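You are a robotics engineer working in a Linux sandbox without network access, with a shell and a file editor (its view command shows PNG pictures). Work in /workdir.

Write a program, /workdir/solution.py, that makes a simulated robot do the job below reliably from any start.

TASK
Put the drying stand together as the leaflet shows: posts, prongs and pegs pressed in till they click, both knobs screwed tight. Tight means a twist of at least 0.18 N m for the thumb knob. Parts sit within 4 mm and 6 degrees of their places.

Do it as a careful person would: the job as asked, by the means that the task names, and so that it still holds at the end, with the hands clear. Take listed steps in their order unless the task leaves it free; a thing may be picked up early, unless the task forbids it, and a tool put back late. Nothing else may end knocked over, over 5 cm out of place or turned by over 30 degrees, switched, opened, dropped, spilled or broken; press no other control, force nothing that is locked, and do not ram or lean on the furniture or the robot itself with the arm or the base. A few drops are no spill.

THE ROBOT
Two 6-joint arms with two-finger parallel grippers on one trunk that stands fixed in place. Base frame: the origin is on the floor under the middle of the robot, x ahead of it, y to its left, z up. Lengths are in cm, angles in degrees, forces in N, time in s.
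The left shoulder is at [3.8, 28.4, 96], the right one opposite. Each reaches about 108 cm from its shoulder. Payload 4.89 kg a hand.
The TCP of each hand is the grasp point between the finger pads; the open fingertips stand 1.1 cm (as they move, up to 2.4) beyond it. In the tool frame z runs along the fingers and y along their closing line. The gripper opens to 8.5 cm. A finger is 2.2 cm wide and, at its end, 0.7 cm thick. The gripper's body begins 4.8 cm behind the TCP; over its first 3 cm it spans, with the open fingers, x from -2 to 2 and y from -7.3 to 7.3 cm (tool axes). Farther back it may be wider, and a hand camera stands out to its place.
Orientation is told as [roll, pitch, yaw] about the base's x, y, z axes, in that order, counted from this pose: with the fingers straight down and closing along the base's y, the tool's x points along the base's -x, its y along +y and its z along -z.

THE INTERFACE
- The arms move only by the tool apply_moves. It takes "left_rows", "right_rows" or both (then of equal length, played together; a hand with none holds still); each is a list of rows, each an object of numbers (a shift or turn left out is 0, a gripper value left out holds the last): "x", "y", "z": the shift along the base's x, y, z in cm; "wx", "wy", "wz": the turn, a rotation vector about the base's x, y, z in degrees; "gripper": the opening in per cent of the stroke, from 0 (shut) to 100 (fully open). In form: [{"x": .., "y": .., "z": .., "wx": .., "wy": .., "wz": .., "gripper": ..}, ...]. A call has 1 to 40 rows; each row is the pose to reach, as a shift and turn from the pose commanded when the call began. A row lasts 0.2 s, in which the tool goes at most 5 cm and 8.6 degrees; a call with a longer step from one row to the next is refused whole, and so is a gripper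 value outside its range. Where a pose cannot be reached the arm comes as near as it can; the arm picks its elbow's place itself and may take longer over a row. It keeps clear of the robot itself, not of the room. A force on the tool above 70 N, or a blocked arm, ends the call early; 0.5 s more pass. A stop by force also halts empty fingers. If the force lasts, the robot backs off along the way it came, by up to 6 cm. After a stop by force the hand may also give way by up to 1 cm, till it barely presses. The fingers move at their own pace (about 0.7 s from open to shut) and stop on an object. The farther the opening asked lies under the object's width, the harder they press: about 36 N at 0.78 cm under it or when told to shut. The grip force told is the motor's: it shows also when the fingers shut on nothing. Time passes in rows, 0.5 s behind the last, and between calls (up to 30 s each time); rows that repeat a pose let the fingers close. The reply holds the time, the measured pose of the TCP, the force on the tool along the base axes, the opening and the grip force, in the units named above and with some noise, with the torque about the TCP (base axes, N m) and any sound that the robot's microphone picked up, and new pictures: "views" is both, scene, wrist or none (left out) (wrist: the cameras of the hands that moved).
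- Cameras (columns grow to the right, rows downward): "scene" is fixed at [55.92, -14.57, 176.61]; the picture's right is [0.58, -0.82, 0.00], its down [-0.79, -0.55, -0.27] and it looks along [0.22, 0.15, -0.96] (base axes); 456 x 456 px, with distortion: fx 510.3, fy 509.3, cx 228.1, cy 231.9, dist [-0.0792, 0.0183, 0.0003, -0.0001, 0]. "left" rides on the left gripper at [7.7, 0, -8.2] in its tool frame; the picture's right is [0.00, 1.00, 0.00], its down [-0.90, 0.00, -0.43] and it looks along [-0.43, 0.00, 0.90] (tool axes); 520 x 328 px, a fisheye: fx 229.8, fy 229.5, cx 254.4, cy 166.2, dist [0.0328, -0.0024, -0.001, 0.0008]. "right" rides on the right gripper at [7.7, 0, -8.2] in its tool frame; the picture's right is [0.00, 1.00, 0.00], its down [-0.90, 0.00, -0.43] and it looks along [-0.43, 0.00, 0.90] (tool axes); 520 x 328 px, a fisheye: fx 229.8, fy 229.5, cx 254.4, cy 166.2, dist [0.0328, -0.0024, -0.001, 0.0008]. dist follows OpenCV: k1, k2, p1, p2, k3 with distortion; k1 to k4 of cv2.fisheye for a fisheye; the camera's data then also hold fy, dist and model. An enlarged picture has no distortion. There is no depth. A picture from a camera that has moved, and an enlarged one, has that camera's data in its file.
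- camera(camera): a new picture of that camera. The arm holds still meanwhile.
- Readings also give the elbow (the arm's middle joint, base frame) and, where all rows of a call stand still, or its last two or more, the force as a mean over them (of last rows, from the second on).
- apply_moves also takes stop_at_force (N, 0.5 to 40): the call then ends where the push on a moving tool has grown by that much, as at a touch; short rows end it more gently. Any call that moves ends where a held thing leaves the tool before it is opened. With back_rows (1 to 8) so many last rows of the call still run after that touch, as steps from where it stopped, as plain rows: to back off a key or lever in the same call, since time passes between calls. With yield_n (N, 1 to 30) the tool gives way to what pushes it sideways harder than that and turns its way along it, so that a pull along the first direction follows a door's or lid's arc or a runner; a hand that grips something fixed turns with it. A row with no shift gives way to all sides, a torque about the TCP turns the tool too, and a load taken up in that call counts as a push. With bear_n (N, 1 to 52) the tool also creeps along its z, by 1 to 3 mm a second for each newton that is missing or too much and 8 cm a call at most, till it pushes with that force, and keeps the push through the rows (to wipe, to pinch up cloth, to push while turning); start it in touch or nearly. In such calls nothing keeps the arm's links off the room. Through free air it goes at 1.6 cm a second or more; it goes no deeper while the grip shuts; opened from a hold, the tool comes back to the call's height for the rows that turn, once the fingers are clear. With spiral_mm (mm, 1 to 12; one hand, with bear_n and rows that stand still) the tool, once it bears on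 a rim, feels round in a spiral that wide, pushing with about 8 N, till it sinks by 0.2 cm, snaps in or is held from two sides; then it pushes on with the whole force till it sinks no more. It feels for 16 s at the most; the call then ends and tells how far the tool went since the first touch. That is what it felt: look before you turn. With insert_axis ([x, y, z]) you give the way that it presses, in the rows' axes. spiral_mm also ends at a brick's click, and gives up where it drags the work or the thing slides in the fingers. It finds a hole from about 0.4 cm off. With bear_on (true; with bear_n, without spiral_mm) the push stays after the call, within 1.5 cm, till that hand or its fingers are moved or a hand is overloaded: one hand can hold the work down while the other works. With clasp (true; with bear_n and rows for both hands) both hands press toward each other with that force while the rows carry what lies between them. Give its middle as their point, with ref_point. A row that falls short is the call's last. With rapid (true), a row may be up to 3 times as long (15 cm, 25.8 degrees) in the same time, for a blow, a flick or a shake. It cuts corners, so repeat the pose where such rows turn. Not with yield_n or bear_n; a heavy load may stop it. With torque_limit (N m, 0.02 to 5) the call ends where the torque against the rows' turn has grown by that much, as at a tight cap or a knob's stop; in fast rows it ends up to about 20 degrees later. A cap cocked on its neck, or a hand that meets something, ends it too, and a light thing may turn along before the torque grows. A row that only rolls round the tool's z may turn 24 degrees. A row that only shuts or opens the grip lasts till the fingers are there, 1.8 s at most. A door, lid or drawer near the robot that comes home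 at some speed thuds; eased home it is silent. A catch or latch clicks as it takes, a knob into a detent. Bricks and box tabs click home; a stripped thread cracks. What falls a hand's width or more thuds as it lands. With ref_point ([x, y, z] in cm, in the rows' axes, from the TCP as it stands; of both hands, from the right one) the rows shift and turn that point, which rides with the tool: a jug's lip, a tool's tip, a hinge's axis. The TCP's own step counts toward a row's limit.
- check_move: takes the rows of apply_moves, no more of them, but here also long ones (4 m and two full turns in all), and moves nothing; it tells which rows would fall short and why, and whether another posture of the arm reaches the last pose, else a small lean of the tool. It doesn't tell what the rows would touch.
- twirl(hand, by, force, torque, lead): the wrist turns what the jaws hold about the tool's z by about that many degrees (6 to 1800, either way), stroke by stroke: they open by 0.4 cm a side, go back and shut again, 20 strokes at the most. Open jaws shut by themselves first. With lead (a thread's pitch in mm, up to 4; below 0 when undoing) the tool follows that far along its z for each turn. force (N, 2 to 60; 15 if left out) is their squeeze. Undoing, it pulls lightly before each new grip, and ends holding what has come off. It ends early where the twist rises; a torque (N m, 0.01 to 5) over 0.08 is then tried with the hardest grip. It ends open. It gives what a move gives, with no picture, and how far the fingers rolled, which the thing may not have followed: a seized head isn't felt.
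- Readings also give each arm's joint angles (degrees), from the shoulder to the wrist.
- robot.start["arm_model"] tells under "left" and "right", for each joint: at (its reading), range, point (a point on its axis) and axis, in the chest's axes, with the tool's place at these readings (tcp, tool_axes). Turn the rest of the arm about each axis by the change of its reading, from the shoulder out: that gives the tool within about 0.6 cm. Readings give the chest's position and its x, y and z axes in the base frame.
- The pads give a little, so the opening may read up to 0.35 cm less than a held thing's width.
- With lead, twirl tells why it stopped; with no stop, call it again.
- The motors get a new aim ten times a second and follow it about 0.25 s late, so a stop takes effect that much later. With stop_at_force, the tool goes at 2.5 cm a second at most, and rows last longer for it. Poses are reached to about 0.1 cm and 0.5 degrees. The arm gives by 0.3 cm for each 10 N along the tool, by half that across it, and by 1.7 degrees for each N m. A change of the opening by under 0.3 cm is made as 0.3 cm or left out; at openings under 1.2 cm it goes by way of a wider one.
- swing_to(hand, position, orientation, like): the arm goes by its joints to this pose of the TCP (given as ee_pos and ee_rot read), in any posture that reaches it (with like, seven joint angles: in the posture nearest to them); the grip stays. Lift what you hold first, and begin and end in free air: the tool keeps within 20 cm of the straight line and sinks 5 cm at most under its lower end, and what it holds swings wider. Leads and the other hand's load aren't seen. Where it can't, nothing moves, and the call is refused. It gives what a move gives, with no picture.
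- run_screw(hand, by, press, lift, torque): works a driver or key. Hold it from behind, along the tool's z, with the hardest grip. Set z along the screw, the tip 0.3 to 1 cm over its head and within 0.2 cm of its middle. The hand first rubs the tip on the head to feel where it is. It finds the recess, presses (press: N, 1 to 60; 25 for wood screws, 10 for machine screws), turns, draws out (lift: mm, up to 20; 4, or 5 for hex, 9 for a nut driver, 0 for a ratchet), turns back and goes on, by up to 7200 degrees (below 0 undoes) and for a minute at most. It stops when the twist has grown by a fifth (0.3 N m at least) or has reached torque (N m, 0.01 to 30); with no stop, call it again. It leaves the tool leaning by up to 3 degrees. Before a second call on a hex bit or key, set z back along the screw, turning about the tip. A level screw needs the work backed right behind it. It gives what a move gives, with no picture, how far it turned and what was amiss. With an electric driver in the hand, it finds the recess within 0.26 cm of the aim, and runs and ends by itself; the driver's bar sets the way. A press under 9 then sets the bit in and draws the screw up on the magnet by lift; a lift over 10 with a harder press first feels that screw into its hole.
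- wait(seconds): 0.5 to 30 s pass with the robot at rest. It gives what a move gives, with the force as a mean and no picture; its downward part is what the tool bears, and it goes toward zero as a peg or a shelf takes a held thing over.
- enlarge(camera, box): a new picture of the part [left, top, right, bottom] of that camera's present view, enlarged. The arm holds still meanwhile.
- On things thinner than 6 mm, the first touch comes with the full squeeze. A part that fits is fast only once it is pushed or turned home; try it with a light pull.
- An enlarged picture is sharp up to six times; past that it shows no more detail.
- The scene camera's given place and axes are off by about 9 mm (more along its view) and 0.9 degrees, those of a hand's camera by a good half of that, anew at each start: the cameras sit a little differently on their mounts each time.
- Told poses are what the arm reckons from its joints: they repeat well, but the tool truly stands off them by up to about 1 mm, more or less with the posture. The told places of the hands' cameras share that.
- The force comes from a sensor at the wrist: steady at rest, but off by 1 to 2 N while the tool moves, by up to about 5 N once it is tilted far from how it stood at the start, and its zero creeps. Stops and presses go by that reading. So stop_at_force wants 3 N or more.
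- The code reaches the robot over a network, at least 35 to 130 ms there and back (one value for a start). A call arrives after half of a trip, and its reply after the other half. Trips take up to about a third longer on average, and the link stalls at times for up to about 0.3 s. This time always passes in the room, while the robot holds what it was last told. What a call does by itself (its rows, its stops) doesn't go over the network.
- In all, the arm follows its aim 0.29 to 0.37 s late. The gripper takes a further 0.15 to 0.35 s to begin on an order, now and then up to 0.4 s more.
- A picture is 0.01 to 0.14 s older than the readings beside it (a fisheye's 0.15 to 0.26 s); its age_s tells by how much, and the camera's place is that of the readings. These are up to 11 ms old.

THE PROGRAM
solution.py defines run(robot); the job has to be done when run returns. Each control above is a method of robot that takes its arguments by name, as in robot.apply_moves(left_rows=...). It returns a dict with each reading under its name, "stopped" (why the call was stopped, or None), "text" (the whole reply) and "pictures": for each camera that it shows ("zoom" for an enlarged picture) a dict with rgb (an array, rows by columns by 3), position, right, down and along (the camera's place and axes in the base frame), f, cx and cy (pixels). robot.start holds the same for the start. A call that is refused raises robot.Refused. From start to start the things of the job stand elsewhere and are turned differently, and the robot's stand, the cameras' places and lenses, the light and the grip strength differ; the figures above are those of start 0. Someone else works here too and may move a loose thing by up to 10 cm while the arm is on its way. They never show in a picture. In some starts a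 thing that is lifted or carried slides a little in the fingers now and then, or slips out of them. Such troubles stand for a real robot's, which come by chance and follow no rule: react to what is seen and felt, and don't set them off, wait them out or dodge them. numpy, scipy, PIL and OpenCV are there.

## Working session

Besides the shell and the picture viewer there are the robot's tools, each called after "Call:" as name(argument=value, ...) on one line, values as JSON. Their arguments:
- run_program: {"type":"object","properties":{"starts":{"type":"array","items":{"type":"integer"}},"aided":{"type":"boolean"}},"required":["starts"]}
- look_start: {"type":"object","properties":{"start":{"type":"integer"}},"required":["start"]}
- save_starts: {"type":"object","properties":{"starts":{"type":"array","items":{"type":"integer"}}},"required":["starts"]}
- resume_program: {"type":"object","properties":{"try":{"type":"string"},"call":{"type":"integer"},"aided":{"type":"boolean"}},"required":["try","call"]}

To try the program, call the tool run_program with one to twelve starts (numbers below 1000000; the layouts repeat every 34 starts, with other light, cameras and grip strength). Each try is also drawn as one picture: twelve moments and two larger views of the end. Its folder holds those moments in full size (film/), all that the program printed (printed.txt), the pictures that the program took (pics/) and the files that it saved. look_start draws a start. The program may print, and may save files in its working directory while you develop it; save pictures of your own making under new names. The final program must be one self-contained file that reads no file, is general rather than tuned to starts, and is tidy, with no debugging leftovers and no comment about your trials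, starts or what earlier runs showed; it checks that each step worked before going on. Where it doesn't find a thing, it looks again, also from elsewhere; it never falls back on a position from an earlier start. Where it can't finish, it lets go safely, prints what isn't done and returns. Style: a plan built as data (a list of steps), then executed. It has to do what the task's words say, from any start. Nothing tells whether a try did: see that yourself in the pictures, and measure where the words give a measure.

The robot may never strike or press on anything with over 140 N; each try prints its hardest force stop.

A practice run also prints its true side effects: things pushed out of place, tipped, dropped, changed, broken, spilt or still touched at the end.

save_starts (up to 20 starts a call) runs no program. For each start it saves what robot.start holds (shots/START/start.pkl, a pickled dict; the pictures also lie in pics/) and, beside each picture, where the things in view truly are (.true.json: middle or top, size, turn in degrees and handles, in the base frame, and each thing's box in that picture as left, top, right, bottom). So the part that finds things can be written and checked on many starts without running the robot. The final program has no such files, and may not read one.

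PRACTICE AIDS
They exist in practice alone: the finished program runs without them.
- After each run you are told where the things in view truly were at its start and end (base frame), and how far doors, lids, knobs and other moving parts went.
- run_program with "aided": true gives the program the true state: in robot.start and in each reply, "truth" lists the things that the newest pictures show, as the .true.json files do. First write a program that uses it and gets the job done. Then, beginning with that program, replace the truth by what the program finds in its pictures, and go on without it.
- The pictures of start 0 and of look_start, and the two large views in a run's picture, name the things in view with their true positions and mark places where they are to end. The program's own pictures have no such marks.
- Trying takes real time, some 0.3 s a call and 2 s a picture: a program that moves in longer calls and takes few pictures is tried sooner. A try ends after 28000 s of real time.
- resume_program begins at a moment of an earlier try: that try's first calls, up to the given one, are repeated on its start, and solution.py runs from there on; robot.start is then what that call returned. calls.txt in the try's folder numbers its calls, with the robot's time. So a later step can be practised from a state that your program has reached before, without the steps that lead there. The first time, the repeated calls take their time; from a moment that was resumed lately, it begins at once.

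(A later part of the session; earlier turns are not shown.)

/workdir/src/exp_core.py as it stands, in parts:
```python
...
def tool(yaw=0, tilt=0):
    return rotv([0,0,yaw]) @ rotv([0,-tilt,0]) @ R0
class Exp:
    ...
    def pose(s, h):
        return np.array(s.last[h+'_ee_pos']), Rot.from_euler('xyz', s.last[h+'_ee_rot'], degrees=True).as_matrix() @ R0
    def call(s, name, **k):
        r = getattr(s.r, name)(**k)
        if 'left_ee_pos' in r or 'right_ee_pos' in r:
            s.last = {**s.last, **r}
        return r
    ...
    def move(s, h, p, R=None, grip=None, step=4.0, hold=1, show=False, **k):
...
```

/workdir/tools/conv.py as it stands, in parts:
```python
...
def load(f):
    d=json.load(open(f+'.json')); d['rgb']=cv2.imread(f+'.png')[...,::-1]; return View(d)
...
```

View /workdir/pics/sheet.png

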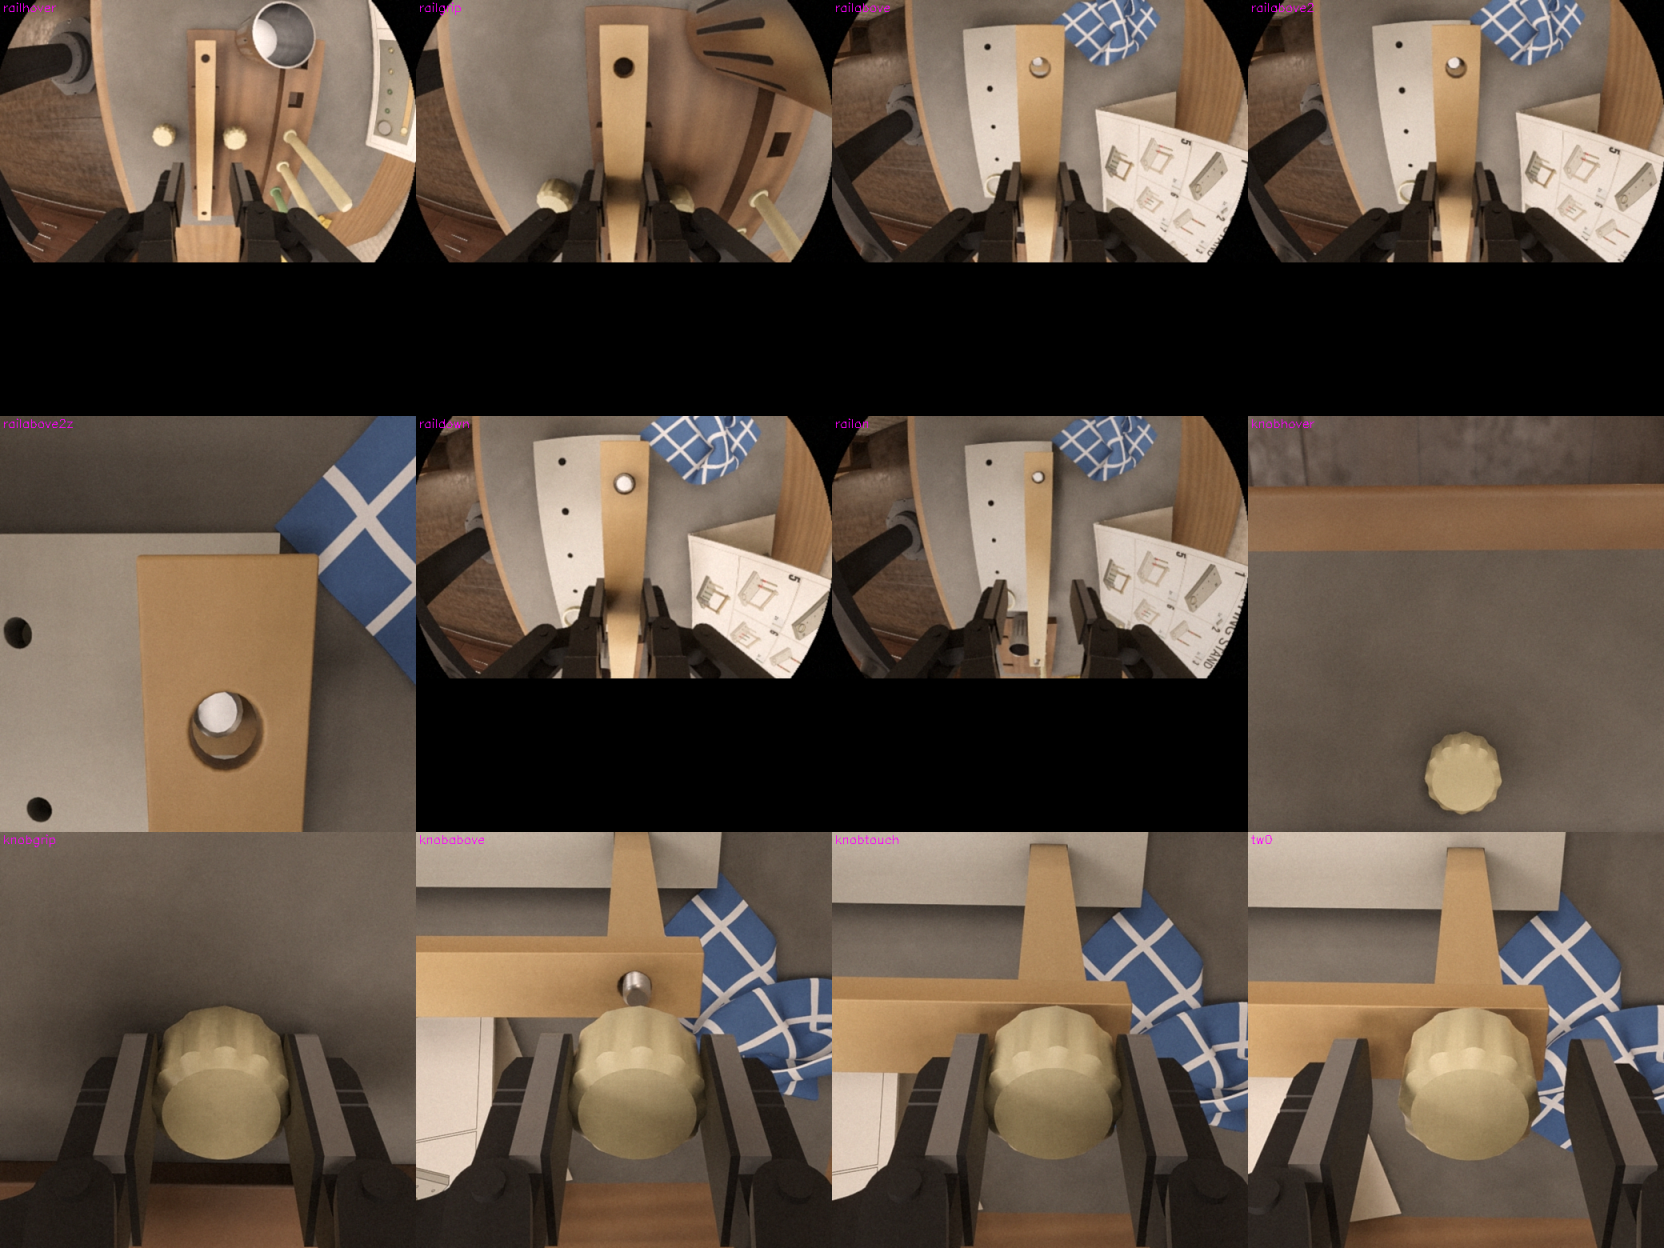

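```bash
cd /workdir; cut -c1-420 runs/013_start0/printed.txt | head -40; ls runs/013_start0; grep -h -o "the commanded pose now lies.*" runs/*/printed.txt | head -5; cat runs/013_start0/calls.txt | head -20 | cut -c1-200
```

```text
time: 13.2 | ee_pos: [86.07, 9.3, 92.14] | ee_rot: [-0.3, -19.9, -0.8] | contact_force: [0.7, 0.4, 0.8] | ft_torque: [0.0, 0.12, -0.02] | finger_gap: 1.81 | stopped in row 10 (left hand): the force on the tool changed by as much as was asked; the commanded pose now lies on the row's line, as far along as the tool got
post (0.15, 0) [86.07  9.3  92.14]
time: 30.6 | ee_pos: [86.28, 9.28, 92.04] | ee_rot: [0.2, -19.9, -0.8] | contact_force: [-1.2, 0.6, 6.7] | mean force: [0.42, 0.19, 6.9] | ft_torque: [0.1, 0.29, -0.01] | finger_gap: 1.81 | the left tool went since the first touch: [0.22, -0.01, -0.08]
     [('base', [81.4, 21.4, 76.1], -91.0, 0), ('post', [86.1, 9.3, 84.4], -91.0, 2)]
time: 35.1 | ee_pos: [85.98, 9.15, 94.54] | ee_rot: [-0.2, -19.7, -0.6] | contact_force: [0.4, 0.1, 0.7] | ft_torque: [-0.01, 0.0, -0.03] | finger_gap: 1.81 | stopped in row 4 (left hand): the force on the tool changed by as much as was asked; the commanded pose now lies on the row's line, as far along as the tool got
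post (0, -0.15) [85.98  9.15 94.54]
time: 52.5 | ee_pos: [86.25, 9.12, 94.48] | ee_rot: [0.0, -19.6, -0.8] | contact_force: [-0.7, 0.1, 6.8] | mean force: [0.39, -0.04, 6.87] | ft_torque: [0.01, 0.31, -0.02] | finger_gap: 1.81 | the left tool went since the first touch: [0.27, -0.01, -0.08]
     [('base', [81.4, 21.4, 76.1], -91.0, 0), ('post', [85.9, 9.1, 86.9], -91.0, 3)]
time: 57.0 | ee_pos: [85.83, 9.43, 94.44] | ee_rot: [0.0, -19.9, -0.3] | contact_force: [0.9, -0.1, 0.8] | ft_torque: [0.0, 0.08, 0.0] | finger_gap: 1.81 | stopped in row 4 (left hand): the force on the tool changed by as much as was asked; the commanded pose now lies on the row's line, as far along as the tool got
post (-0.15, 0.15) [85.83  9.43 94.44]
time: 74.7 | ee_pos: [86.04, 9.5, 94.36] | ee_rot: [-0.2, -19.9, -0.8] | contact_force: [-0.1, -1.0, 6.5] | mean force: [0.88, -0.34, 6.92] | ft_torque: [-0.07, 0.34, 0.01] | finger_gap: 1.81 | the left tool went since the first touch: [0.21, 0.07, -0.07]
     [('base', [81.4, 21.4, 76.1], -91.0, 0), ('post', [85.7, 9.5, 86.9], -91.0, 3)]
time: 76.5 | ee_pos: [86.06, 9.5, 94.36] | ee_rot: [-0.2, -20.0, -0.3] | contact_force: [-1.0, -1.2, 7.0] | mean force: [-0.48, -0.92, 7.43] | ft_torque: [-0.06, 0.25, 0.01] | finger_gap: 1.81
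time: 78.2 | ee_pos: [86.03, 9.46, 94.35] | ee_rot: [0.0, -20.2, -0.4] | contact_force: [0.1, -0.7, 9.7] | mean force: [-0.22, -0.72, 9.49] | ft_torque: [0.03, 0.26, 0.0] | finger_gap: 1.81
time: 80.0 | ee_pos: [86.12, 9.46, 94.33] | ee_rot: [-0.2, -20.5, -0.3] | contact_force: [0.7, -1.7, 14.2] | mean force: [0.19, -1.23, 12.91] | ft_torque: [0.03, 0.19, 0.03] | finger_gap: 1.81
time: 81.7 | ee_pos: [86.15, 9.45, 94.32] | ee_rot: [-0.2, -20.6, -0.3] | contact_force: [1.2, -1.4, 15.6] | mean force: [0.86, -1.22, 15.73] | ft_torque: [0.01, 0.15, 0.01] | finger_gap: 1.81
time: 83.4 | ee_pos: [86.17, 9.47, 94.31] | ee_rot: [-0.2, -20.8, -0.3] | contact_force: [1.3, -1.8, 20.2] | mean force: [1.19, -1.47, 18.82] | ft_torque: [0.03, 0.11, 0.01] | finger_gap: 1.81
time: 85.1 | ee_pos: [86.17, 9.48, 94.31] | ee_rot: [-0.2, -21.0, -0.3] | contact_force: [2.1, -1.3, 23.1] | mean force: [1.75, -1.35, 21.91] | ft_torque: [0.05, 0.12, -0.01] | finger_gap: 1.81
time: 86.9 | ee_pos: [86.2, 9.47, 94.29] | ee_rot: [-0.2, -21.3, -0.3] | contact_force: [3.0, -0.4, 24.1] | mean force: [2.55, -0.67, 24.41] | ft_torque: [0.01, 0.01, -0.03] | finger_gap: 1.81
     [('base', [81.4, 21.4, 76.1], -91.0, 0), ('post', [85.8, 9.5, 86.9], -90.0, 4)]
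time: 99.1 | ee_pos: [87.67, -13.99, 88.66] | ee_rot: [-0.1, -33.2, 35.2] | contact_force: [2.1, -2.9, 2.0] | mean force: [2.18, -2.94, 1.65] | ft_torque: [0.28, 0.28, 0.27] | finger_gap: 2.6
time: 100.4 | ee_pos: [87.66, -13.99, 88.66] | ee_rot: [-0.1, -33.1, 35.2] | contact_force: [2.0, -2.8, 1.0] | mean force: [2.03, -2.92, 1.44] | ft_torque: [0.29, 0.3, 0.25] | finger_gap: 1.27
every row is in reach
time: 107.9 | ee_pos: [78.48, 28.33, 94.64] | ee_rot: [-0.1, -33.0, 34.8] | contact_force: [2.0, -3.1, 0.3] | ft_torque: [0.38, 0.25, 0.27] | finger_gap: 1.27
time: 111.4 | ee_pos: [78.63, 28.4, 89.59] | ee_rot: [0.1, -33.0, 35.2] | contact_force: [1.9, -2.1, 2.0] | ft_torque: [0.42, 0.3, 0.27] | finger_gap: 1.27 | stopped in row 7 (right hand): the force on the tool changed by as much as was asked; the commanded pose now lies on the row's line, as far along as the tool got
prong (0.1, 0) [78.63 28.4  89.59]
time: 115.9 | ee_pos: [78.51, 28.16, 90.95] | ee_rot: [0.0, -33.0, 34.8] | contact_force: [2.3, -2.9, 1.9] | ft_torque: [0.33, 0.36, 0.29] | finger_gap: 1.27 | stopped in row 5 (right hand): the force on the tool changed by as much as was asked; the commanded pose now lies on the row's line, as far along as the tool got
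prong (0, -0.2) [78.51 28.16 90.95]
time: 133.3 | ee_pos: [78.74, 28.31, 90.86] | ee_rot: [0.3, -33.6, 34.5] | contact_force: [2.0, -2.3, 8.1] | mean force: [2.1, -2.59, 8.47] | ft_torque: [0.53, 0.28, 0.3] | finger_gap: 1.27 | the right tool went since the first touch: [0.24, 0.17, -0.08]
     [('base', [81.4, 21.4, 76.1], -91.0, 0), ('rong', [78.6, 28.2, 84.9], -179.0, 3)]
time: 138.0 | ee_pos: [78.49, 28.38, 90.86] | ee_rot: [0.1, -32.9, 35.1] | contact_force: [2.2, -2.6, 2.0] | ft_torque: [0.34, 0.25, 0.26] | finger_gap: 1.27 | stopped in row 5 (right hand): the force on the tool changed by as much as was asked; the commanded pose now lies on the row's line, as far along as the tool got
prong (0, 0) [78.49 28.38 90.86]
time: 155.4 | ee_pos: [78.7, 28.52, 90.79] | ee_rot: [0.4, -32.7, 34.5] | contact_force: [0.0, -1.9, 8.2] | mean force: [2.16, -3.2, 8.58] | ft_torque: [0.53, 0.65, 0.27] | finger_gap: 1.23 | the right tool went since the first touch: [0.22, 0.16, -0.08]
     [('base', [81.4, 21.4, 76.1], -91.0, 0), ('rong', [78.4, 28.4, 84.9], -178.0, 4)]
time: 157.2 | ee_pos: [78.71, 28.52, 90.79] | ee_rot: [0.3, -32.8, 34.6] | contact_force: [0.0, -2.1, 8.2] | mean force: [-0.01, -1.94, 8.18] | ft_torque: [0.53, 0.6, 0.27] | finger_gap: 1.23
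time: 158.9 | ee_pos: [78.71, 28.53, 90.79] | ee_rot: [0.3, -32.8, 35.1] | contact_force: [0.4, -2.3, 10.7] | mean force: [0.39, -2.2, 9.96] | ft_torque: [0.37, 0.54, 0.24] | finger_gap: 1.23
time: 160.6 | ee_pos: [78.72, 28.55, 90.78] | ee_rot: [0.3, -33.0, 35.1] | contact_force: [-0.6, -1.4, 14.7] | mean force: [0.56, -2.33, 12.77] | ft_torque: [0.56, 0.71, 0.26] | finger_gap: 1.23
time: 162.3 | ee_pos: [78.71, 28.53, 90.78] | ee_rot: [0.3, -33.2, 35.1] | contact_force: [1.5, -1.3, 16.0] | mean force: [0.87, -2.34, 15.92] | ft_torque: [0.74, 0.55, 0.29] | finger_gap: 1.23
time: 164.0 | ee_pos: [78.72, 28.54, 90.77] | ee_rot: [0.3, -33.4, 35.1] | contact_force: [1.6, -1.8, 19.0] | mean force: [1.15, -2.21, 18.81] | ft_torque: [0.5, 0.43, 0.27] | finger_gap: 1.23
time: 165.7 | ee_pos: [78.75, 28.55, 90.76] | ee_rot: [0.3, -33.5, 35.1] | contact_force: [1.6, -2.0, 22.5] | mean force: [1.2, -1.94, 21.91] | ft_torque: [0.46, 0.49, 0.28] | finger_gap: 1.23
calls.txt
film
film.png
log.pkl
pics
printed.txt
solution.py
the commanded pose now lies on the row's line, as far along as the tool got
the commanded pose now lies on the row's line, as far along as the tool got
the commanded pose now lies on the row's line, as far along as the tool got
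the commanded pose now lies on the row's line, as far along as the tool got
the commanded pose now lies on the row's line, as far along as the tool got
1 2.3 s apply_moves
2 4.0 s apply_moves
3 5.6 s apply_moves
4 6.9 s apply_moves
5 8.6 s apply_moves
6 10.5 s apply_moves
7 10.6 s enlarge
8 13.2 s apply_moves
9 13.3 s enlarge
10 30.6 s apply_moves
11 30.7 s camera
12 32.5 s apply_moves
13 33.8 s apply_moves
14 35.1 s apply_moves
15 35.2 s enlarge
16 52.5 s apply_moves
17 52.6 s camera
18 54.3 s apply_moves
19 55.6 s apply_moves
20 57.0 s apply_moves
```

```bash
cd /workdir; sed -n 50,200p solution.py; python3 -c "
import pickle
L=pickle.load(open('runs/013_start0/log.pkl','rb'))
print(L[1]['last']['text']); print(L[1]['last'].keys()); print({k:v for k,v in L[1]['pic'].items() if k!='rgb'})"; python3 --version; python3 -c "import cv2,scipy,numpy;print(cv2.__version__,scipy.__version__,numpy.__version__)"
```

```text
    for t in r['truth']:
        if any(n in t['name'] for n in names): print('   T',{k:v for k,v in t.items() if k not in('size','box')})
def _show(s,h,r):
    keep=('time',h+'_ee',h+'_contact',h+'_mean',h+'_ft',h+'_finger')
    print(' | '.join(l.replace(h+'_','') for l in r['text'].split('\n') if l.startswith(keep) or not l.startswith(('left_','right_','chest','left j','right j'))))
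Exp.show=_show
def run(robot):
    e = Exp(robot)
    B=np.array([81.47,21.32,77.5]); RB=rotv([0,0,-90.6])
    def T(n):
        r=e.call('camera',camera='scene'); print('    ',[(t['name'][-4:],t['centre'],t['yaw'],t['tilt']) for t in r['truth'] if t['centre'][1]>5 and (n in t['name'] or 'base' in t['name'])])
    def trial(H,S,z0,z1,R,n,offs,box):
        for k,o in enumerate(offs):
            e.move(H,[S[0]+o[0],S[1]+o[1],z0],R,hold=2)
            if k==0: e.pic(H,n+'above',box)
            r=e.move(H,[S[0]+o[0],S[1]+o[1],z1],R,step=0.4,stop_at_force=3.5); print(n,o,e.pose(H)[0])
            if e.pose(H)[0][2]>z1+1:
                e.pic(H,n+f'rim{k}',box)
                r=e.call('apply_moves',**{H+'_rows':[{}]*3},bear_n=10,insert_axis=[0,0,-1],spiral_mm=3); e.show(H,r); T(n)
            if k<len(offs)-1:
                e.call('apply_moves',**{H+'_rows':[{'z':z} for z in (1,2,3,4,4)]})
        for f in (8,11,14,17,20,23,26):
            r=e.call('apply_moves',**{H+'_rows':[{}]*5},bear_n=f,insert_axis=[0,0,-1]); e.show(H,r)
            if 'heard' in r['text']: break
        e.pic(H,n+'in',box); T(n)
        e.grip(H,40,False); e.call('apply_moves',**{H+'_rows':[{'z':z} for z in (2,4,6,8,8)]})
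    H='left'; R=tool(0,20); y=-4
    e.move(H,[80,y+5,102],R,grip=36); e.move(H,[87.7,y,97],R,hold=2); e.move(H,[87.7,y,91.7],R,hold=2); e.grip(H,0,False)
    e.move(H,[87.7,y,95.5],R,step=1.5,hold=2)
    trial(H,B+RB@np.array([12,4.6,0]),95,91,rotv([0,0,-.6])@R,'post',[(.15,0),(0,-.15),(-.15,.15)],[209,20,299,110])
    e.move(H,[65,35,105],tool())
    H='right'; R=tool(35,33)
    for y,zg,n,hx in ((-14,88.6,'prong',-7.0),(-24,83.1,'peg',6.6)):
        e.move(H,[80,y-3,100],R,grip=30); e.move(H,[87.7,y,zg+7],R,hold=2); e.pic(H,n+'hover',[174,40,334,200]); e.move(H,[87.7,y,zg],R,hold=2,show=True); e.grip(H,0)
        e.move(H,[87.7,y,zg+4],R,step=1.5,hold=2); e.move(H,[84,y,99],R); e.move(H,[72,-5,100],R)
        R2=tool(40,35) if n=='prong' else R
        if n=='prong':
            hx=-7.0; 
        S=B+RB@np.array([hx,-3,0]); 
        if n=='prong':
            print(robot.check_move(right_rows=e.rows(H,[S[0],S[1],zg+4],R,step=500,turn=400))['text'])
        e.move(H,[S[0],S[1],zg+6],R,show=True)
        trial(H,S,zg+3,zg+0.2,R,n,[(0.1,0),(0,-.2),(0,0)],[209,40,299,130] if n=='prong' else [209,60,299,150])
        e.move(H,[70,0,103],R)
    e.save()
time: 13.2
left_ee_pos: [86.07, 9.3, 92.14]
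left_ee_rot: [-0.3, -19.9, -0.8]
left_contact_force: [0.7, 0.4, 0.8]
left_ft_torque: [0.0, 0.12, -0.02]
left_finger_gap: 1.81
left_grasp_force: 36.4
left_joint angles: [14.5, 47.5, 0.0, 62.1, 129.0, 94.4, 13.0]
left_elbow: [36.2, 33.49, 124.69]
right_ee_pos: [55.41, -32.69, 105.32]
right_ee_rot: [0.0, 0.0, 0.0]
right_contact_force: [0.4, 0.1, 0.1]
right_ft_torque: [-0.02, 0.04, 0.0]
right_finger_gap: 8.51
right_grasp_force: 0.0
right_joint angles: [-4.8, 0.4, 0.0, 102.8, 103.2, 90.0, -4.8]
right_elbow: [6.42, -41.3, 138.48]
left joints allow a turn about the tool's z of: [180.0, -160.0]
chest position: [-0.0, -0.0, 96.01]
chest axes: [[1.0, 0.0, 0.0], [0.0, 1.0, 0.0], [0.0, 0.0, 1.0]]
stopped in row 10 (left hand): the force on the tool changed by as much as was asked; the commanded pose now lies on the row's line, as far along as the tool got
dict_keys(['stopped', 'text', 'time', 'left_ee_pos', 'left_ee_rot', 'left_contact_force', 'left_ft_torque', 'left_finger_gap', 'left_grasp_force', 'left_joint angles', 'left_elbow', 'right_ee_pos', 'right_ee_rot', 'right_contact_force', 'right_ft_torque', 'right_finger_gap', 'right_grasp_force', 'right_joint angles', 'right_elbow', 'chest position', 'chest axes', "left joints allow a turn about the tool's z of", 'left_mean force', 'right_mean force', 'stopped in row 10 (left hand)'])
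{'position': array([76.15,  9.47, 97.22]), 'right': array([ 0.0165,  0.9999, -0.0045]), 'down': array([ 0.7015, -0.0084,  0.7127]), 'along': array([ 0.7126, -0.0149, -0.7015]), 'f': 1064.4, 'cx': 261.9, 'cy': 785.3, 'age_s': 0.206}
Python 3.13.15
4.12.0 1.16.1 2.3.5
```

```bash
cd /workdir; cat src/exp_core.py - > solution.py <<'EOF'
def run(robot):
    e = Exp(robot); H='left'
    print('wall',time.time())
    R=tool(0,20); e.move(H,[80,20,105],R,hold=2)
    p0,R0_=e.pose(H)
    def rep(tag):
        p,Rr=e.pose(H); w=np.degrees(Rot.from_matrix(Rr@R0_.T).as_rotvec())
        print(tag,(p-p0).round(2),w.round(1),'tip',((p-p0)+np.cross(np.radians(w),[0,0,-17])).round(3),e.last['time'])
    def rel(rows,**k): return e.call('apply_moves',left_rows=rows,**k)
    for i in range(3): rel([{}]); rep('hold')
    for i in range(5): rel([{'x':.02}]*2); rep('x+.02')
    for i in range(5): rel([{'x':-.02}]*2); rep('x-.02')
    for i in range(5): rel([{'wz':.1}]*2); rep('wz+.1')
    for i in range(5): rel([{'wz':-.1}]*2); rep('wz-.1')
    for i in range(4):
        rel([{'z':-.25*k} for k in(1,2,3,4,4)]); rep('down')
        rel([{'z':.25*k} for k in(1,2,3,4,4)]); rep('up')
    for i in range(3):
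        rel([{'z':-.1*k} for k in range(1,11)],stop_at_force=4); rep('downF')
        rel([{'z':.1*k} for k in range(1,11)]); rep('upslow')
    for i in range(3):
        rel([{'y':k*2.} for k in(1,2,3,4,5,5,5)]); rel([{'y':-k*2.} for k in(1,2,3,4,5,5,5)]); rep('far y')
    for i in range(3):
        rel([{'z':k*2.} for k in(1,2,3,3,3)]); rel([{'z':-k*2.} for k in(1,2,3,3,3)]); rep('far z')
    print('wall',time.time())
EOF
```

```text
(no output)
```

Call:
run_program(starts=[0,1])

```text
start 0: the program ran to its end; ended at 81 s after 50 calls; force stops 0; side effects: none; picture: runs/014_start0/film.png
truly, at the start (base frame, cm): drying stand base middle [81.4, 21.4, 76.1], turned -91.0 degrees; cloth rail middle [76.2, -16.5, 76.4], turned -90.0 degrees; chopstick holder middle [82.3, -2.0, 79.2], turned 1.0 degrees; wooden post middle [87.7, -4.0, 84.3], turned -90.0 degrees; thumb knob middle [70.6, -14.7, 75.0], turned -93.0 degrees; wooden post middle [87.7, -9.0, 84.3], turned -90.0 degrees; thumb knob middle [80.2, -14.7, 75.8], turned 178.0 degrees; bottle prong middle [87.7, -14.0, 82.6], turned 180.0 degrees; bottle prong middle [87.7, -19.0, 82.6], turned -180.0 degrees; glass peg middle [87.7, -24.0, 79.8], turned -180.0 degrees; glass peg middle [87.7, -29.0, 79.8], turned -180.0 degrees
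truly, at the end (base frame, cm): drying stand base middle [81.4, 21.4, 76.1], turned -91.0 degrees; cloth rail middle [76.2, -16.5, 76.4], turned -90.0 degrees; chopstick holder middle [82.3, -2.0, 79.2], turned 1.0 degrees; wooden post middle [87.7, -4.0, 84.3], turned -90.0 degrees; thumb knob middle [70.6, -14.7, 75.0], turned -93.0 degrees; wooden post middle [87.7, -9.0, 84.3], turned -90.0 degrees; thumb knob middle [80.2, -14.7, 75.8], turned 178.0 degrees; bottle prong middle [87.7, -14.0, 82.6], turned 180.0 degrees; bottle prong middle [87.7, -19.0, 82.6], turned -180.0 degrees; glass peg middle [87.7, -24.0, 79.8], turned -180.0 degrees; glass peg middle [87.7, -29.0, 79.8], turned -180.0 degrees; drying stand leaflet middle [111.4, 5.7, 87.3], turned -76.0 degrees
 -0.09  0.01] 8.3
x+.02 [ 0.13 -0.04  0.01] [0. 0. 0.] tip [ 0.13 -0.04  0.01] 9.4
x+.02 [ 0.13 -0.04  0.01] [0. 0. 0.] tip [ 0.13 -0.04  0.01] 10.5
x-.02 [ 0.13 -0.04  0.01] [0. 0. 0.] tip [ 0.13 -0.04  0.01] 11.6
x-.02 [ 0.13 -0.04  0.01] [0. 0. 0.] tip [ 0.13 -0.04  0.01] 12.7
x-.02 [ 0.13 -0.04  0.01] [0. 0. 0.] tip [ 0.13 -0.04  0.01] 13.9
x-.02 [ 0.07 -0.1   0.02] [0. 0. 0.] tip [ 0.07 -0.1   0.02] 15.0
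x-.02 [ 0.07 -0.1   0.01] [0. 0. 0.] tip [ 0.07 -0.1   0.01] 16.1
wz+.1 [ 0.07 -0.1   0.01] [0. 0. 0.] tip [ 0.07 -0.1   0.01] 17.2
wz+.1 [ 0.07 -0.1   0.01] [0. 0. 0.] tip [ 0.07 -0.1   0.01] 18.4
wz+.1 [ 0.07 -0.1   0.01] [0. 0. 0.] tip [ 0.07 -0.1   0.01] 19.5
wz+.1 [ 0.07 -0.1   0.01] [-0.  -0.   0.5] tip [ 0.07 -0.1   0.01] 20.6
wz+.1 [ 0.07 -0.1   0.01] [-0.  -0.   0.5] tip [ 0.07 -0.1   0.01] 21.7
wz-.1 [ 0.07 -0.1   0.01] [-0.  -0.   0.5] tip [ 0.07 -0.1   0.01] 22.8
wz-.1 [ 0.07 -0.1   0.01] [-0.  -0.   0.5] tip [ 0.07 -0.1   0.01] 23.9
wz-.1 [ 0.07 -0.1   0.01] [-0.  -0.   0.5] tip [ 0.07 -0.1   0.01] 25.1
wz-.1 [ 0.08 -0.09  0.02] [0. 0. 0.] tip [ 0.08 -0.09  0.02] 26.2
wz-.1 [ 0.07 -0.1   0.01] [0. 0. 0.] tip [ 0.07 -0.1   0.01] 27.3
down [ 0.08 -0.08 -0.9 ] [0. 0. 0.] tip [ 0.08 -0.08 -0.9 ] 29.0
up [ 0.08 -0.11  0.02] [0. 0. 0.] tip [ 0.08 -0.11  0.02] 30.8
down [ 0.07 -0.1  -0.92] [0. 0. 0.] tip [ 0.07 -0.1  -0.92] 32.5
up [ 0.06 -0.02  0.08] [0. 0. 0.] tip [ 0.06 -0.02  0.08] 34.2
down [ 0.06 -0.03 -0.99] [0. 0. 0.] tip [ 0.06 -0.03 -0.99] 35.9
up [ 0.06 -0.04  0.08] [0. 0. 0.] tip [ 0.06 -0.04  0.08] 37.6
down [ 0.04 -0.05 -0.94] [0. 0. 0.] tip [ 0.04 -0.05 -0.94] 39.4
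up [ 0.06 -0.05  0.06] [0. 0. 0.] tip [ 0.06 -0.05  0.06] 41.1
downF [ 0.05 -0.05 -0.91] [0. 0. 0.] tip [ 0.05 -0.05 -0.91] 43.9
upslow [ 0.04 -0.04  0.02] [0. 0. 0.] tip [ 0.04 -0.04  0.02] 46.6
downF [ 0.04 -0.02 -0.98] [0. 0. 0.] tip [ 0.04 -0.02 -0.98] 49.3
upslow [ 0.06 -0.07  0.04] [0. 0. 0.] tip [ 0.06 -0.07  0.04] 52.0
downF [ 0.06 -0.04 -0.9 ] [0. 0. 0.] tip [ 0.06 -0.04 -0.9 ] 54.8
upslow [ 0.05 -0.04  0.05] [0. 0. 0.] tip [ 0.05 -0.04  0.05] 57.5
far y [ 0.07 -0.08  0.02] [0. 0. 0.] tip [ 0.07 -0.08  0.02] 61.7
far y [ 0.09 -0.09  0.  ] [0. 0. 0.] tip [ 0.09 -0.09  0.  ] 66.0
far y [ 0.01 -0.05  0.06] [0. 0. 0.] tip [ 0.01 -0.05  0.06] 70.2
far z [ 0.05 -0.04  0.03] [0. 0. 0.] tip [ 0.05 -0.04  0.03] 73.6
far z [ 0.07 -0.04  0.04] [0. 0. 0.] tip [ 0.07 -0.04  0.04] 77.1
far z [ 0.04 -0.05  0.04] [0. 0. 0.] tip [ 0.04 -0.05  0.04] 80.5
wall 1798288948.8559513

start 1: the program ran to its end; ended at 82 s after 50 calls; force stops 0; side effects: none; picture: runs/014_start1/film.png
truly, at the start (base frame, cm): drying stand base middle [81.2, 21.5, 76.1], turned -89.0 degrees; cloth rail middle [76.2, -16.5, 76.4], turned -90.0 degrees; chopstick holder middle [81.3, -6.5, 79.2], turned 180.0 degrees; wooden post middle [87.7, -4.0, 84.3], turned -90.0 degrees; thumb knob middle [81.7, -16.2, 75.8], turned -160.0 degrees; wooden post middle [87.7, -9.0, 84.3], turned -90.0 degrees; thumb knob middle [65.6, -12.8, 75.0], turned 133.0 degrees; bottle prong middle [87.7, -14.0, 82.6], turned 180.0 degrees; bottle prong middle [87.7, -19.0, 82.6], turned 180.0 degrees; glass peg middle [87.7, -24.0, 79.8], turned 180.0 degrees; glass peg middle [87.7, -29.0, 79.8], turned 180.0 degrees; parts board middle [82.5, -16.5, 75.3], turned -90.0 degrees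; tea towel middle [99.6, 48.2, 75.7], its own corners [[103.4, 61.0, 74.1], [100.6, 51.7, 74.1], [88.6, 39.0, 74.1], [109.9, 42.6, 74.1]], 30% lying open; yellow t-shirt middle [98.5, -45.8, 77.2], its own corners (two of the hem, then the upper outer ends) [[97.9, -37.9, 74.1], [98.8, -45.2, 74.1], [88.6, -50.7, 74.1], [106.1, -40.4, 74.1]], the middle of its top edge [96.1, -54.2, 74.5], 20% lying open
truly, at the end (base frame, cm): drying stand base middle [81.2, 21.5, 76.1], turned -89.0 degrees; cloth rail middle [76.2, -16.5, 76.4], turned -90.0 degrees; chopstick holder middle [81.3, -6.5, 79.2], turned 180.0 degrees; wooden post middle [87.7, -4.0, 84.3], turned -90.0 degrees; thumb knob middle [81.7, -16.2, 75.8], turned -160.0 degrees; wooden post middle [87.7, -9.0, 84.3], turned -90.0 degrees; thumb knob middle [65.6, -12.8, 75.0], turned 133.0 degrees; bottle prong middle [87.7, -14.0, 82.6], turned 180.0 degrees; bottle prong middle [87.7, -19.0, 82.6], turned 180.0 degrees; glass peg middle [87.7, -24.0, 79.8], turned 180.0 degrees; glass peg middle [87.7, -29.0, 79.8], turned 180.0 degrees; parts board middle [82.5, -16.5, 75.3], turned -90.0 degrees; drying stand leaflet middle [110.5, -1.1, 87.3], turned -72.0 degrees; yellow t-shirt middle [98.5, -45.8, 77.2], its own corners (two of the hem, then the upper outer ends) [[97.9, -37.9, 74.1], [98.8, -45.2, 74.1], [88.6, -50.7, 74.1], [106.1, -40.4, 74.1]], the middle of its top edge [96.1, -54.2, 74.5], 20% lying open
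  0.   0.02] [ 0.  -0.1  0.1] tip [0.13 0.   0.02] 11.7
x-.02 [0.1  0.   0.02] [ 0.  -0.1  0.1] tip [0.13 0.   0.02] 12.9
x-.02 [0.1  0.   0.02] [ 0.  -0.1  0.1] tip [0.13 0.   0.02] 14.1
x-.02 [-0.01  0.08  0.04] [ 0.  -0.1  0.1] tip [0.02 0.08 0.04] 15.2
x-.02 [-0.01  0.07  0.03] [ 0.  -0.1  0.1] tip [0.02 0.07 0.03] 16.4
wz+.1 [-0.01  0.07  0.03] [ 0.  -0.1  0.1] tip [0.02 0.07 0.03] 17.5
wz+.1 [-0.01  0.07  0.03] [ 0.  -0.1  0.1] tip [0.02 0.07 0.03] 18.7
wz+.1 [-0.01  0.07  0.02] [ 0.3 -0.3  0.4] tip [0.079 0.154 0.02 ] 19.9
wz+.1 [-0.01  0.07  0.02] [ 0.3 -0.3  0.4] tip [0.079 0.154 0.02 ] 21.0
wz+.1 [-0.01  0.07  0.02] [ 0.3 -0.3  0.4] tip [0.079 0.154 0.02 ] 22.2
wz-.1 [-0.01  0.07  0.02] [ 0.3 -0.3  0.4] tip [0.079 0.154 0.02 ] 23.3
wz-.1 [-0.01  0.07  0.02] [ 0.3 -0.3  0.4] tip [0.079 0.154 0.02 ] 24.5
wz-.1 [-0.01  0.07  0.02] [ 0.3 -0.3  0.4] tip [0.079 0.154 0.02 ] 25.6
wz-.1 [-0.01  0.07  0.02] [ 0.3 -0.3  0.4] tip [0.079 0.154 0.02 ] 26.8
wz-.1 [-0.01  0.07  0.02] [ 0.3 -0.3  0.4] tip [0.079 0.154 0.02 ] 27.9
down [ 0.02  0.09 -0.98] [ 0.3 -0.3  0.4] tip [ 0.109  0.174 -0.98 ] 29.7
up [0.01 0.09 0.  ] [ 0.3 -0.3  0.4] tip [0.099 0.174 0.   ] 31.5
down [ 0.02  0.07 -1.01] [ 0.3 -0.3  0.4] tip [ 0.109  0.154 -1.01 ] 33.2
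up [0.02 0.08 0.  ] [ 0.3 -0.3  0.4] tip [0.109 0.164 0.   ] 35.0
down [ 0.01  0.07 -1.01] [ 0.3 -0.3  0.4] tip [ 0.099  0.154 -1.01 ] 36.8
up [0.01 0.1  0.06] [ 0.3 -0.3  0.4] tip [0.099 0.184 0.06 ] 38.5
down [-0.02  0.03 -0.96] [ 0.3 -0.3  0.4] tip [ 0.069  0.114 -0.96 ] 40.3
up [0.   0.05 0.04] [ 0.3 -0.3  0.4] tip [0.089 0.134 0.04 ] 42.1
downF [ 0.    0.04 -0.93] [ 0.3 -0.3  0.4] tip [ 0.089  0.124 -0.93 ] 44.8
upslow [-0.01  0.04  0.02] [ 0.3 -0.3  0.4] tip [0.079 0.124 0.02 ] 47.6
downF [ 0.    0.03 -0.94] [ 0.3 -0.3  0.4] tip [ 0.089  0.114 -0.94 ] 50.4
upslow [-0.01  0.03 -0.02] [ 0.3 -0.3  0.4] tip [ 0.079  0.114 -0.02 ] 53.1
downF [-0.02  0.01 -0.99] [ 0.3 -0.3  0.4] tip [ 0.069  0.094 -0.99 ] 55.9
upslow [-0.01  0.03  0.03] [ 0.3 -0.3  0.4] tip [0.079 0.114 0.03 ] 58.6
far y [0.   0.03 0.03] [ 0.2 -0.2 -0. ] tip [0.059 0.086 0.03 ] 63.0
far y [-0.02  0.07 -0.01] [ 0.2 -0.2 -0. ] tip [ 0.039  0.126 -0.01 ] 67.3
far y [-0.04  0.04 -0.05] [ 0.2 -0.2 -0. ] tip [ 0.019  0.096 -0.05 ] 71.6
far z [-0.03  0.04  0.06] [ 0.2 -0.2 -0. ] tip [0.029 0.096 0.06 ] 75.1
far z [0.04 0.06 0.07] [ 0.2 -0.2 -0. ] tip [0.099 0.116 0.07 ] 78.6
far z [0.   0.04 0.04] [ 0.2 -0.2 -0. ] tip [0.059 0.096 0.04 ] 82.2
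wall 1798288951.5183275
```

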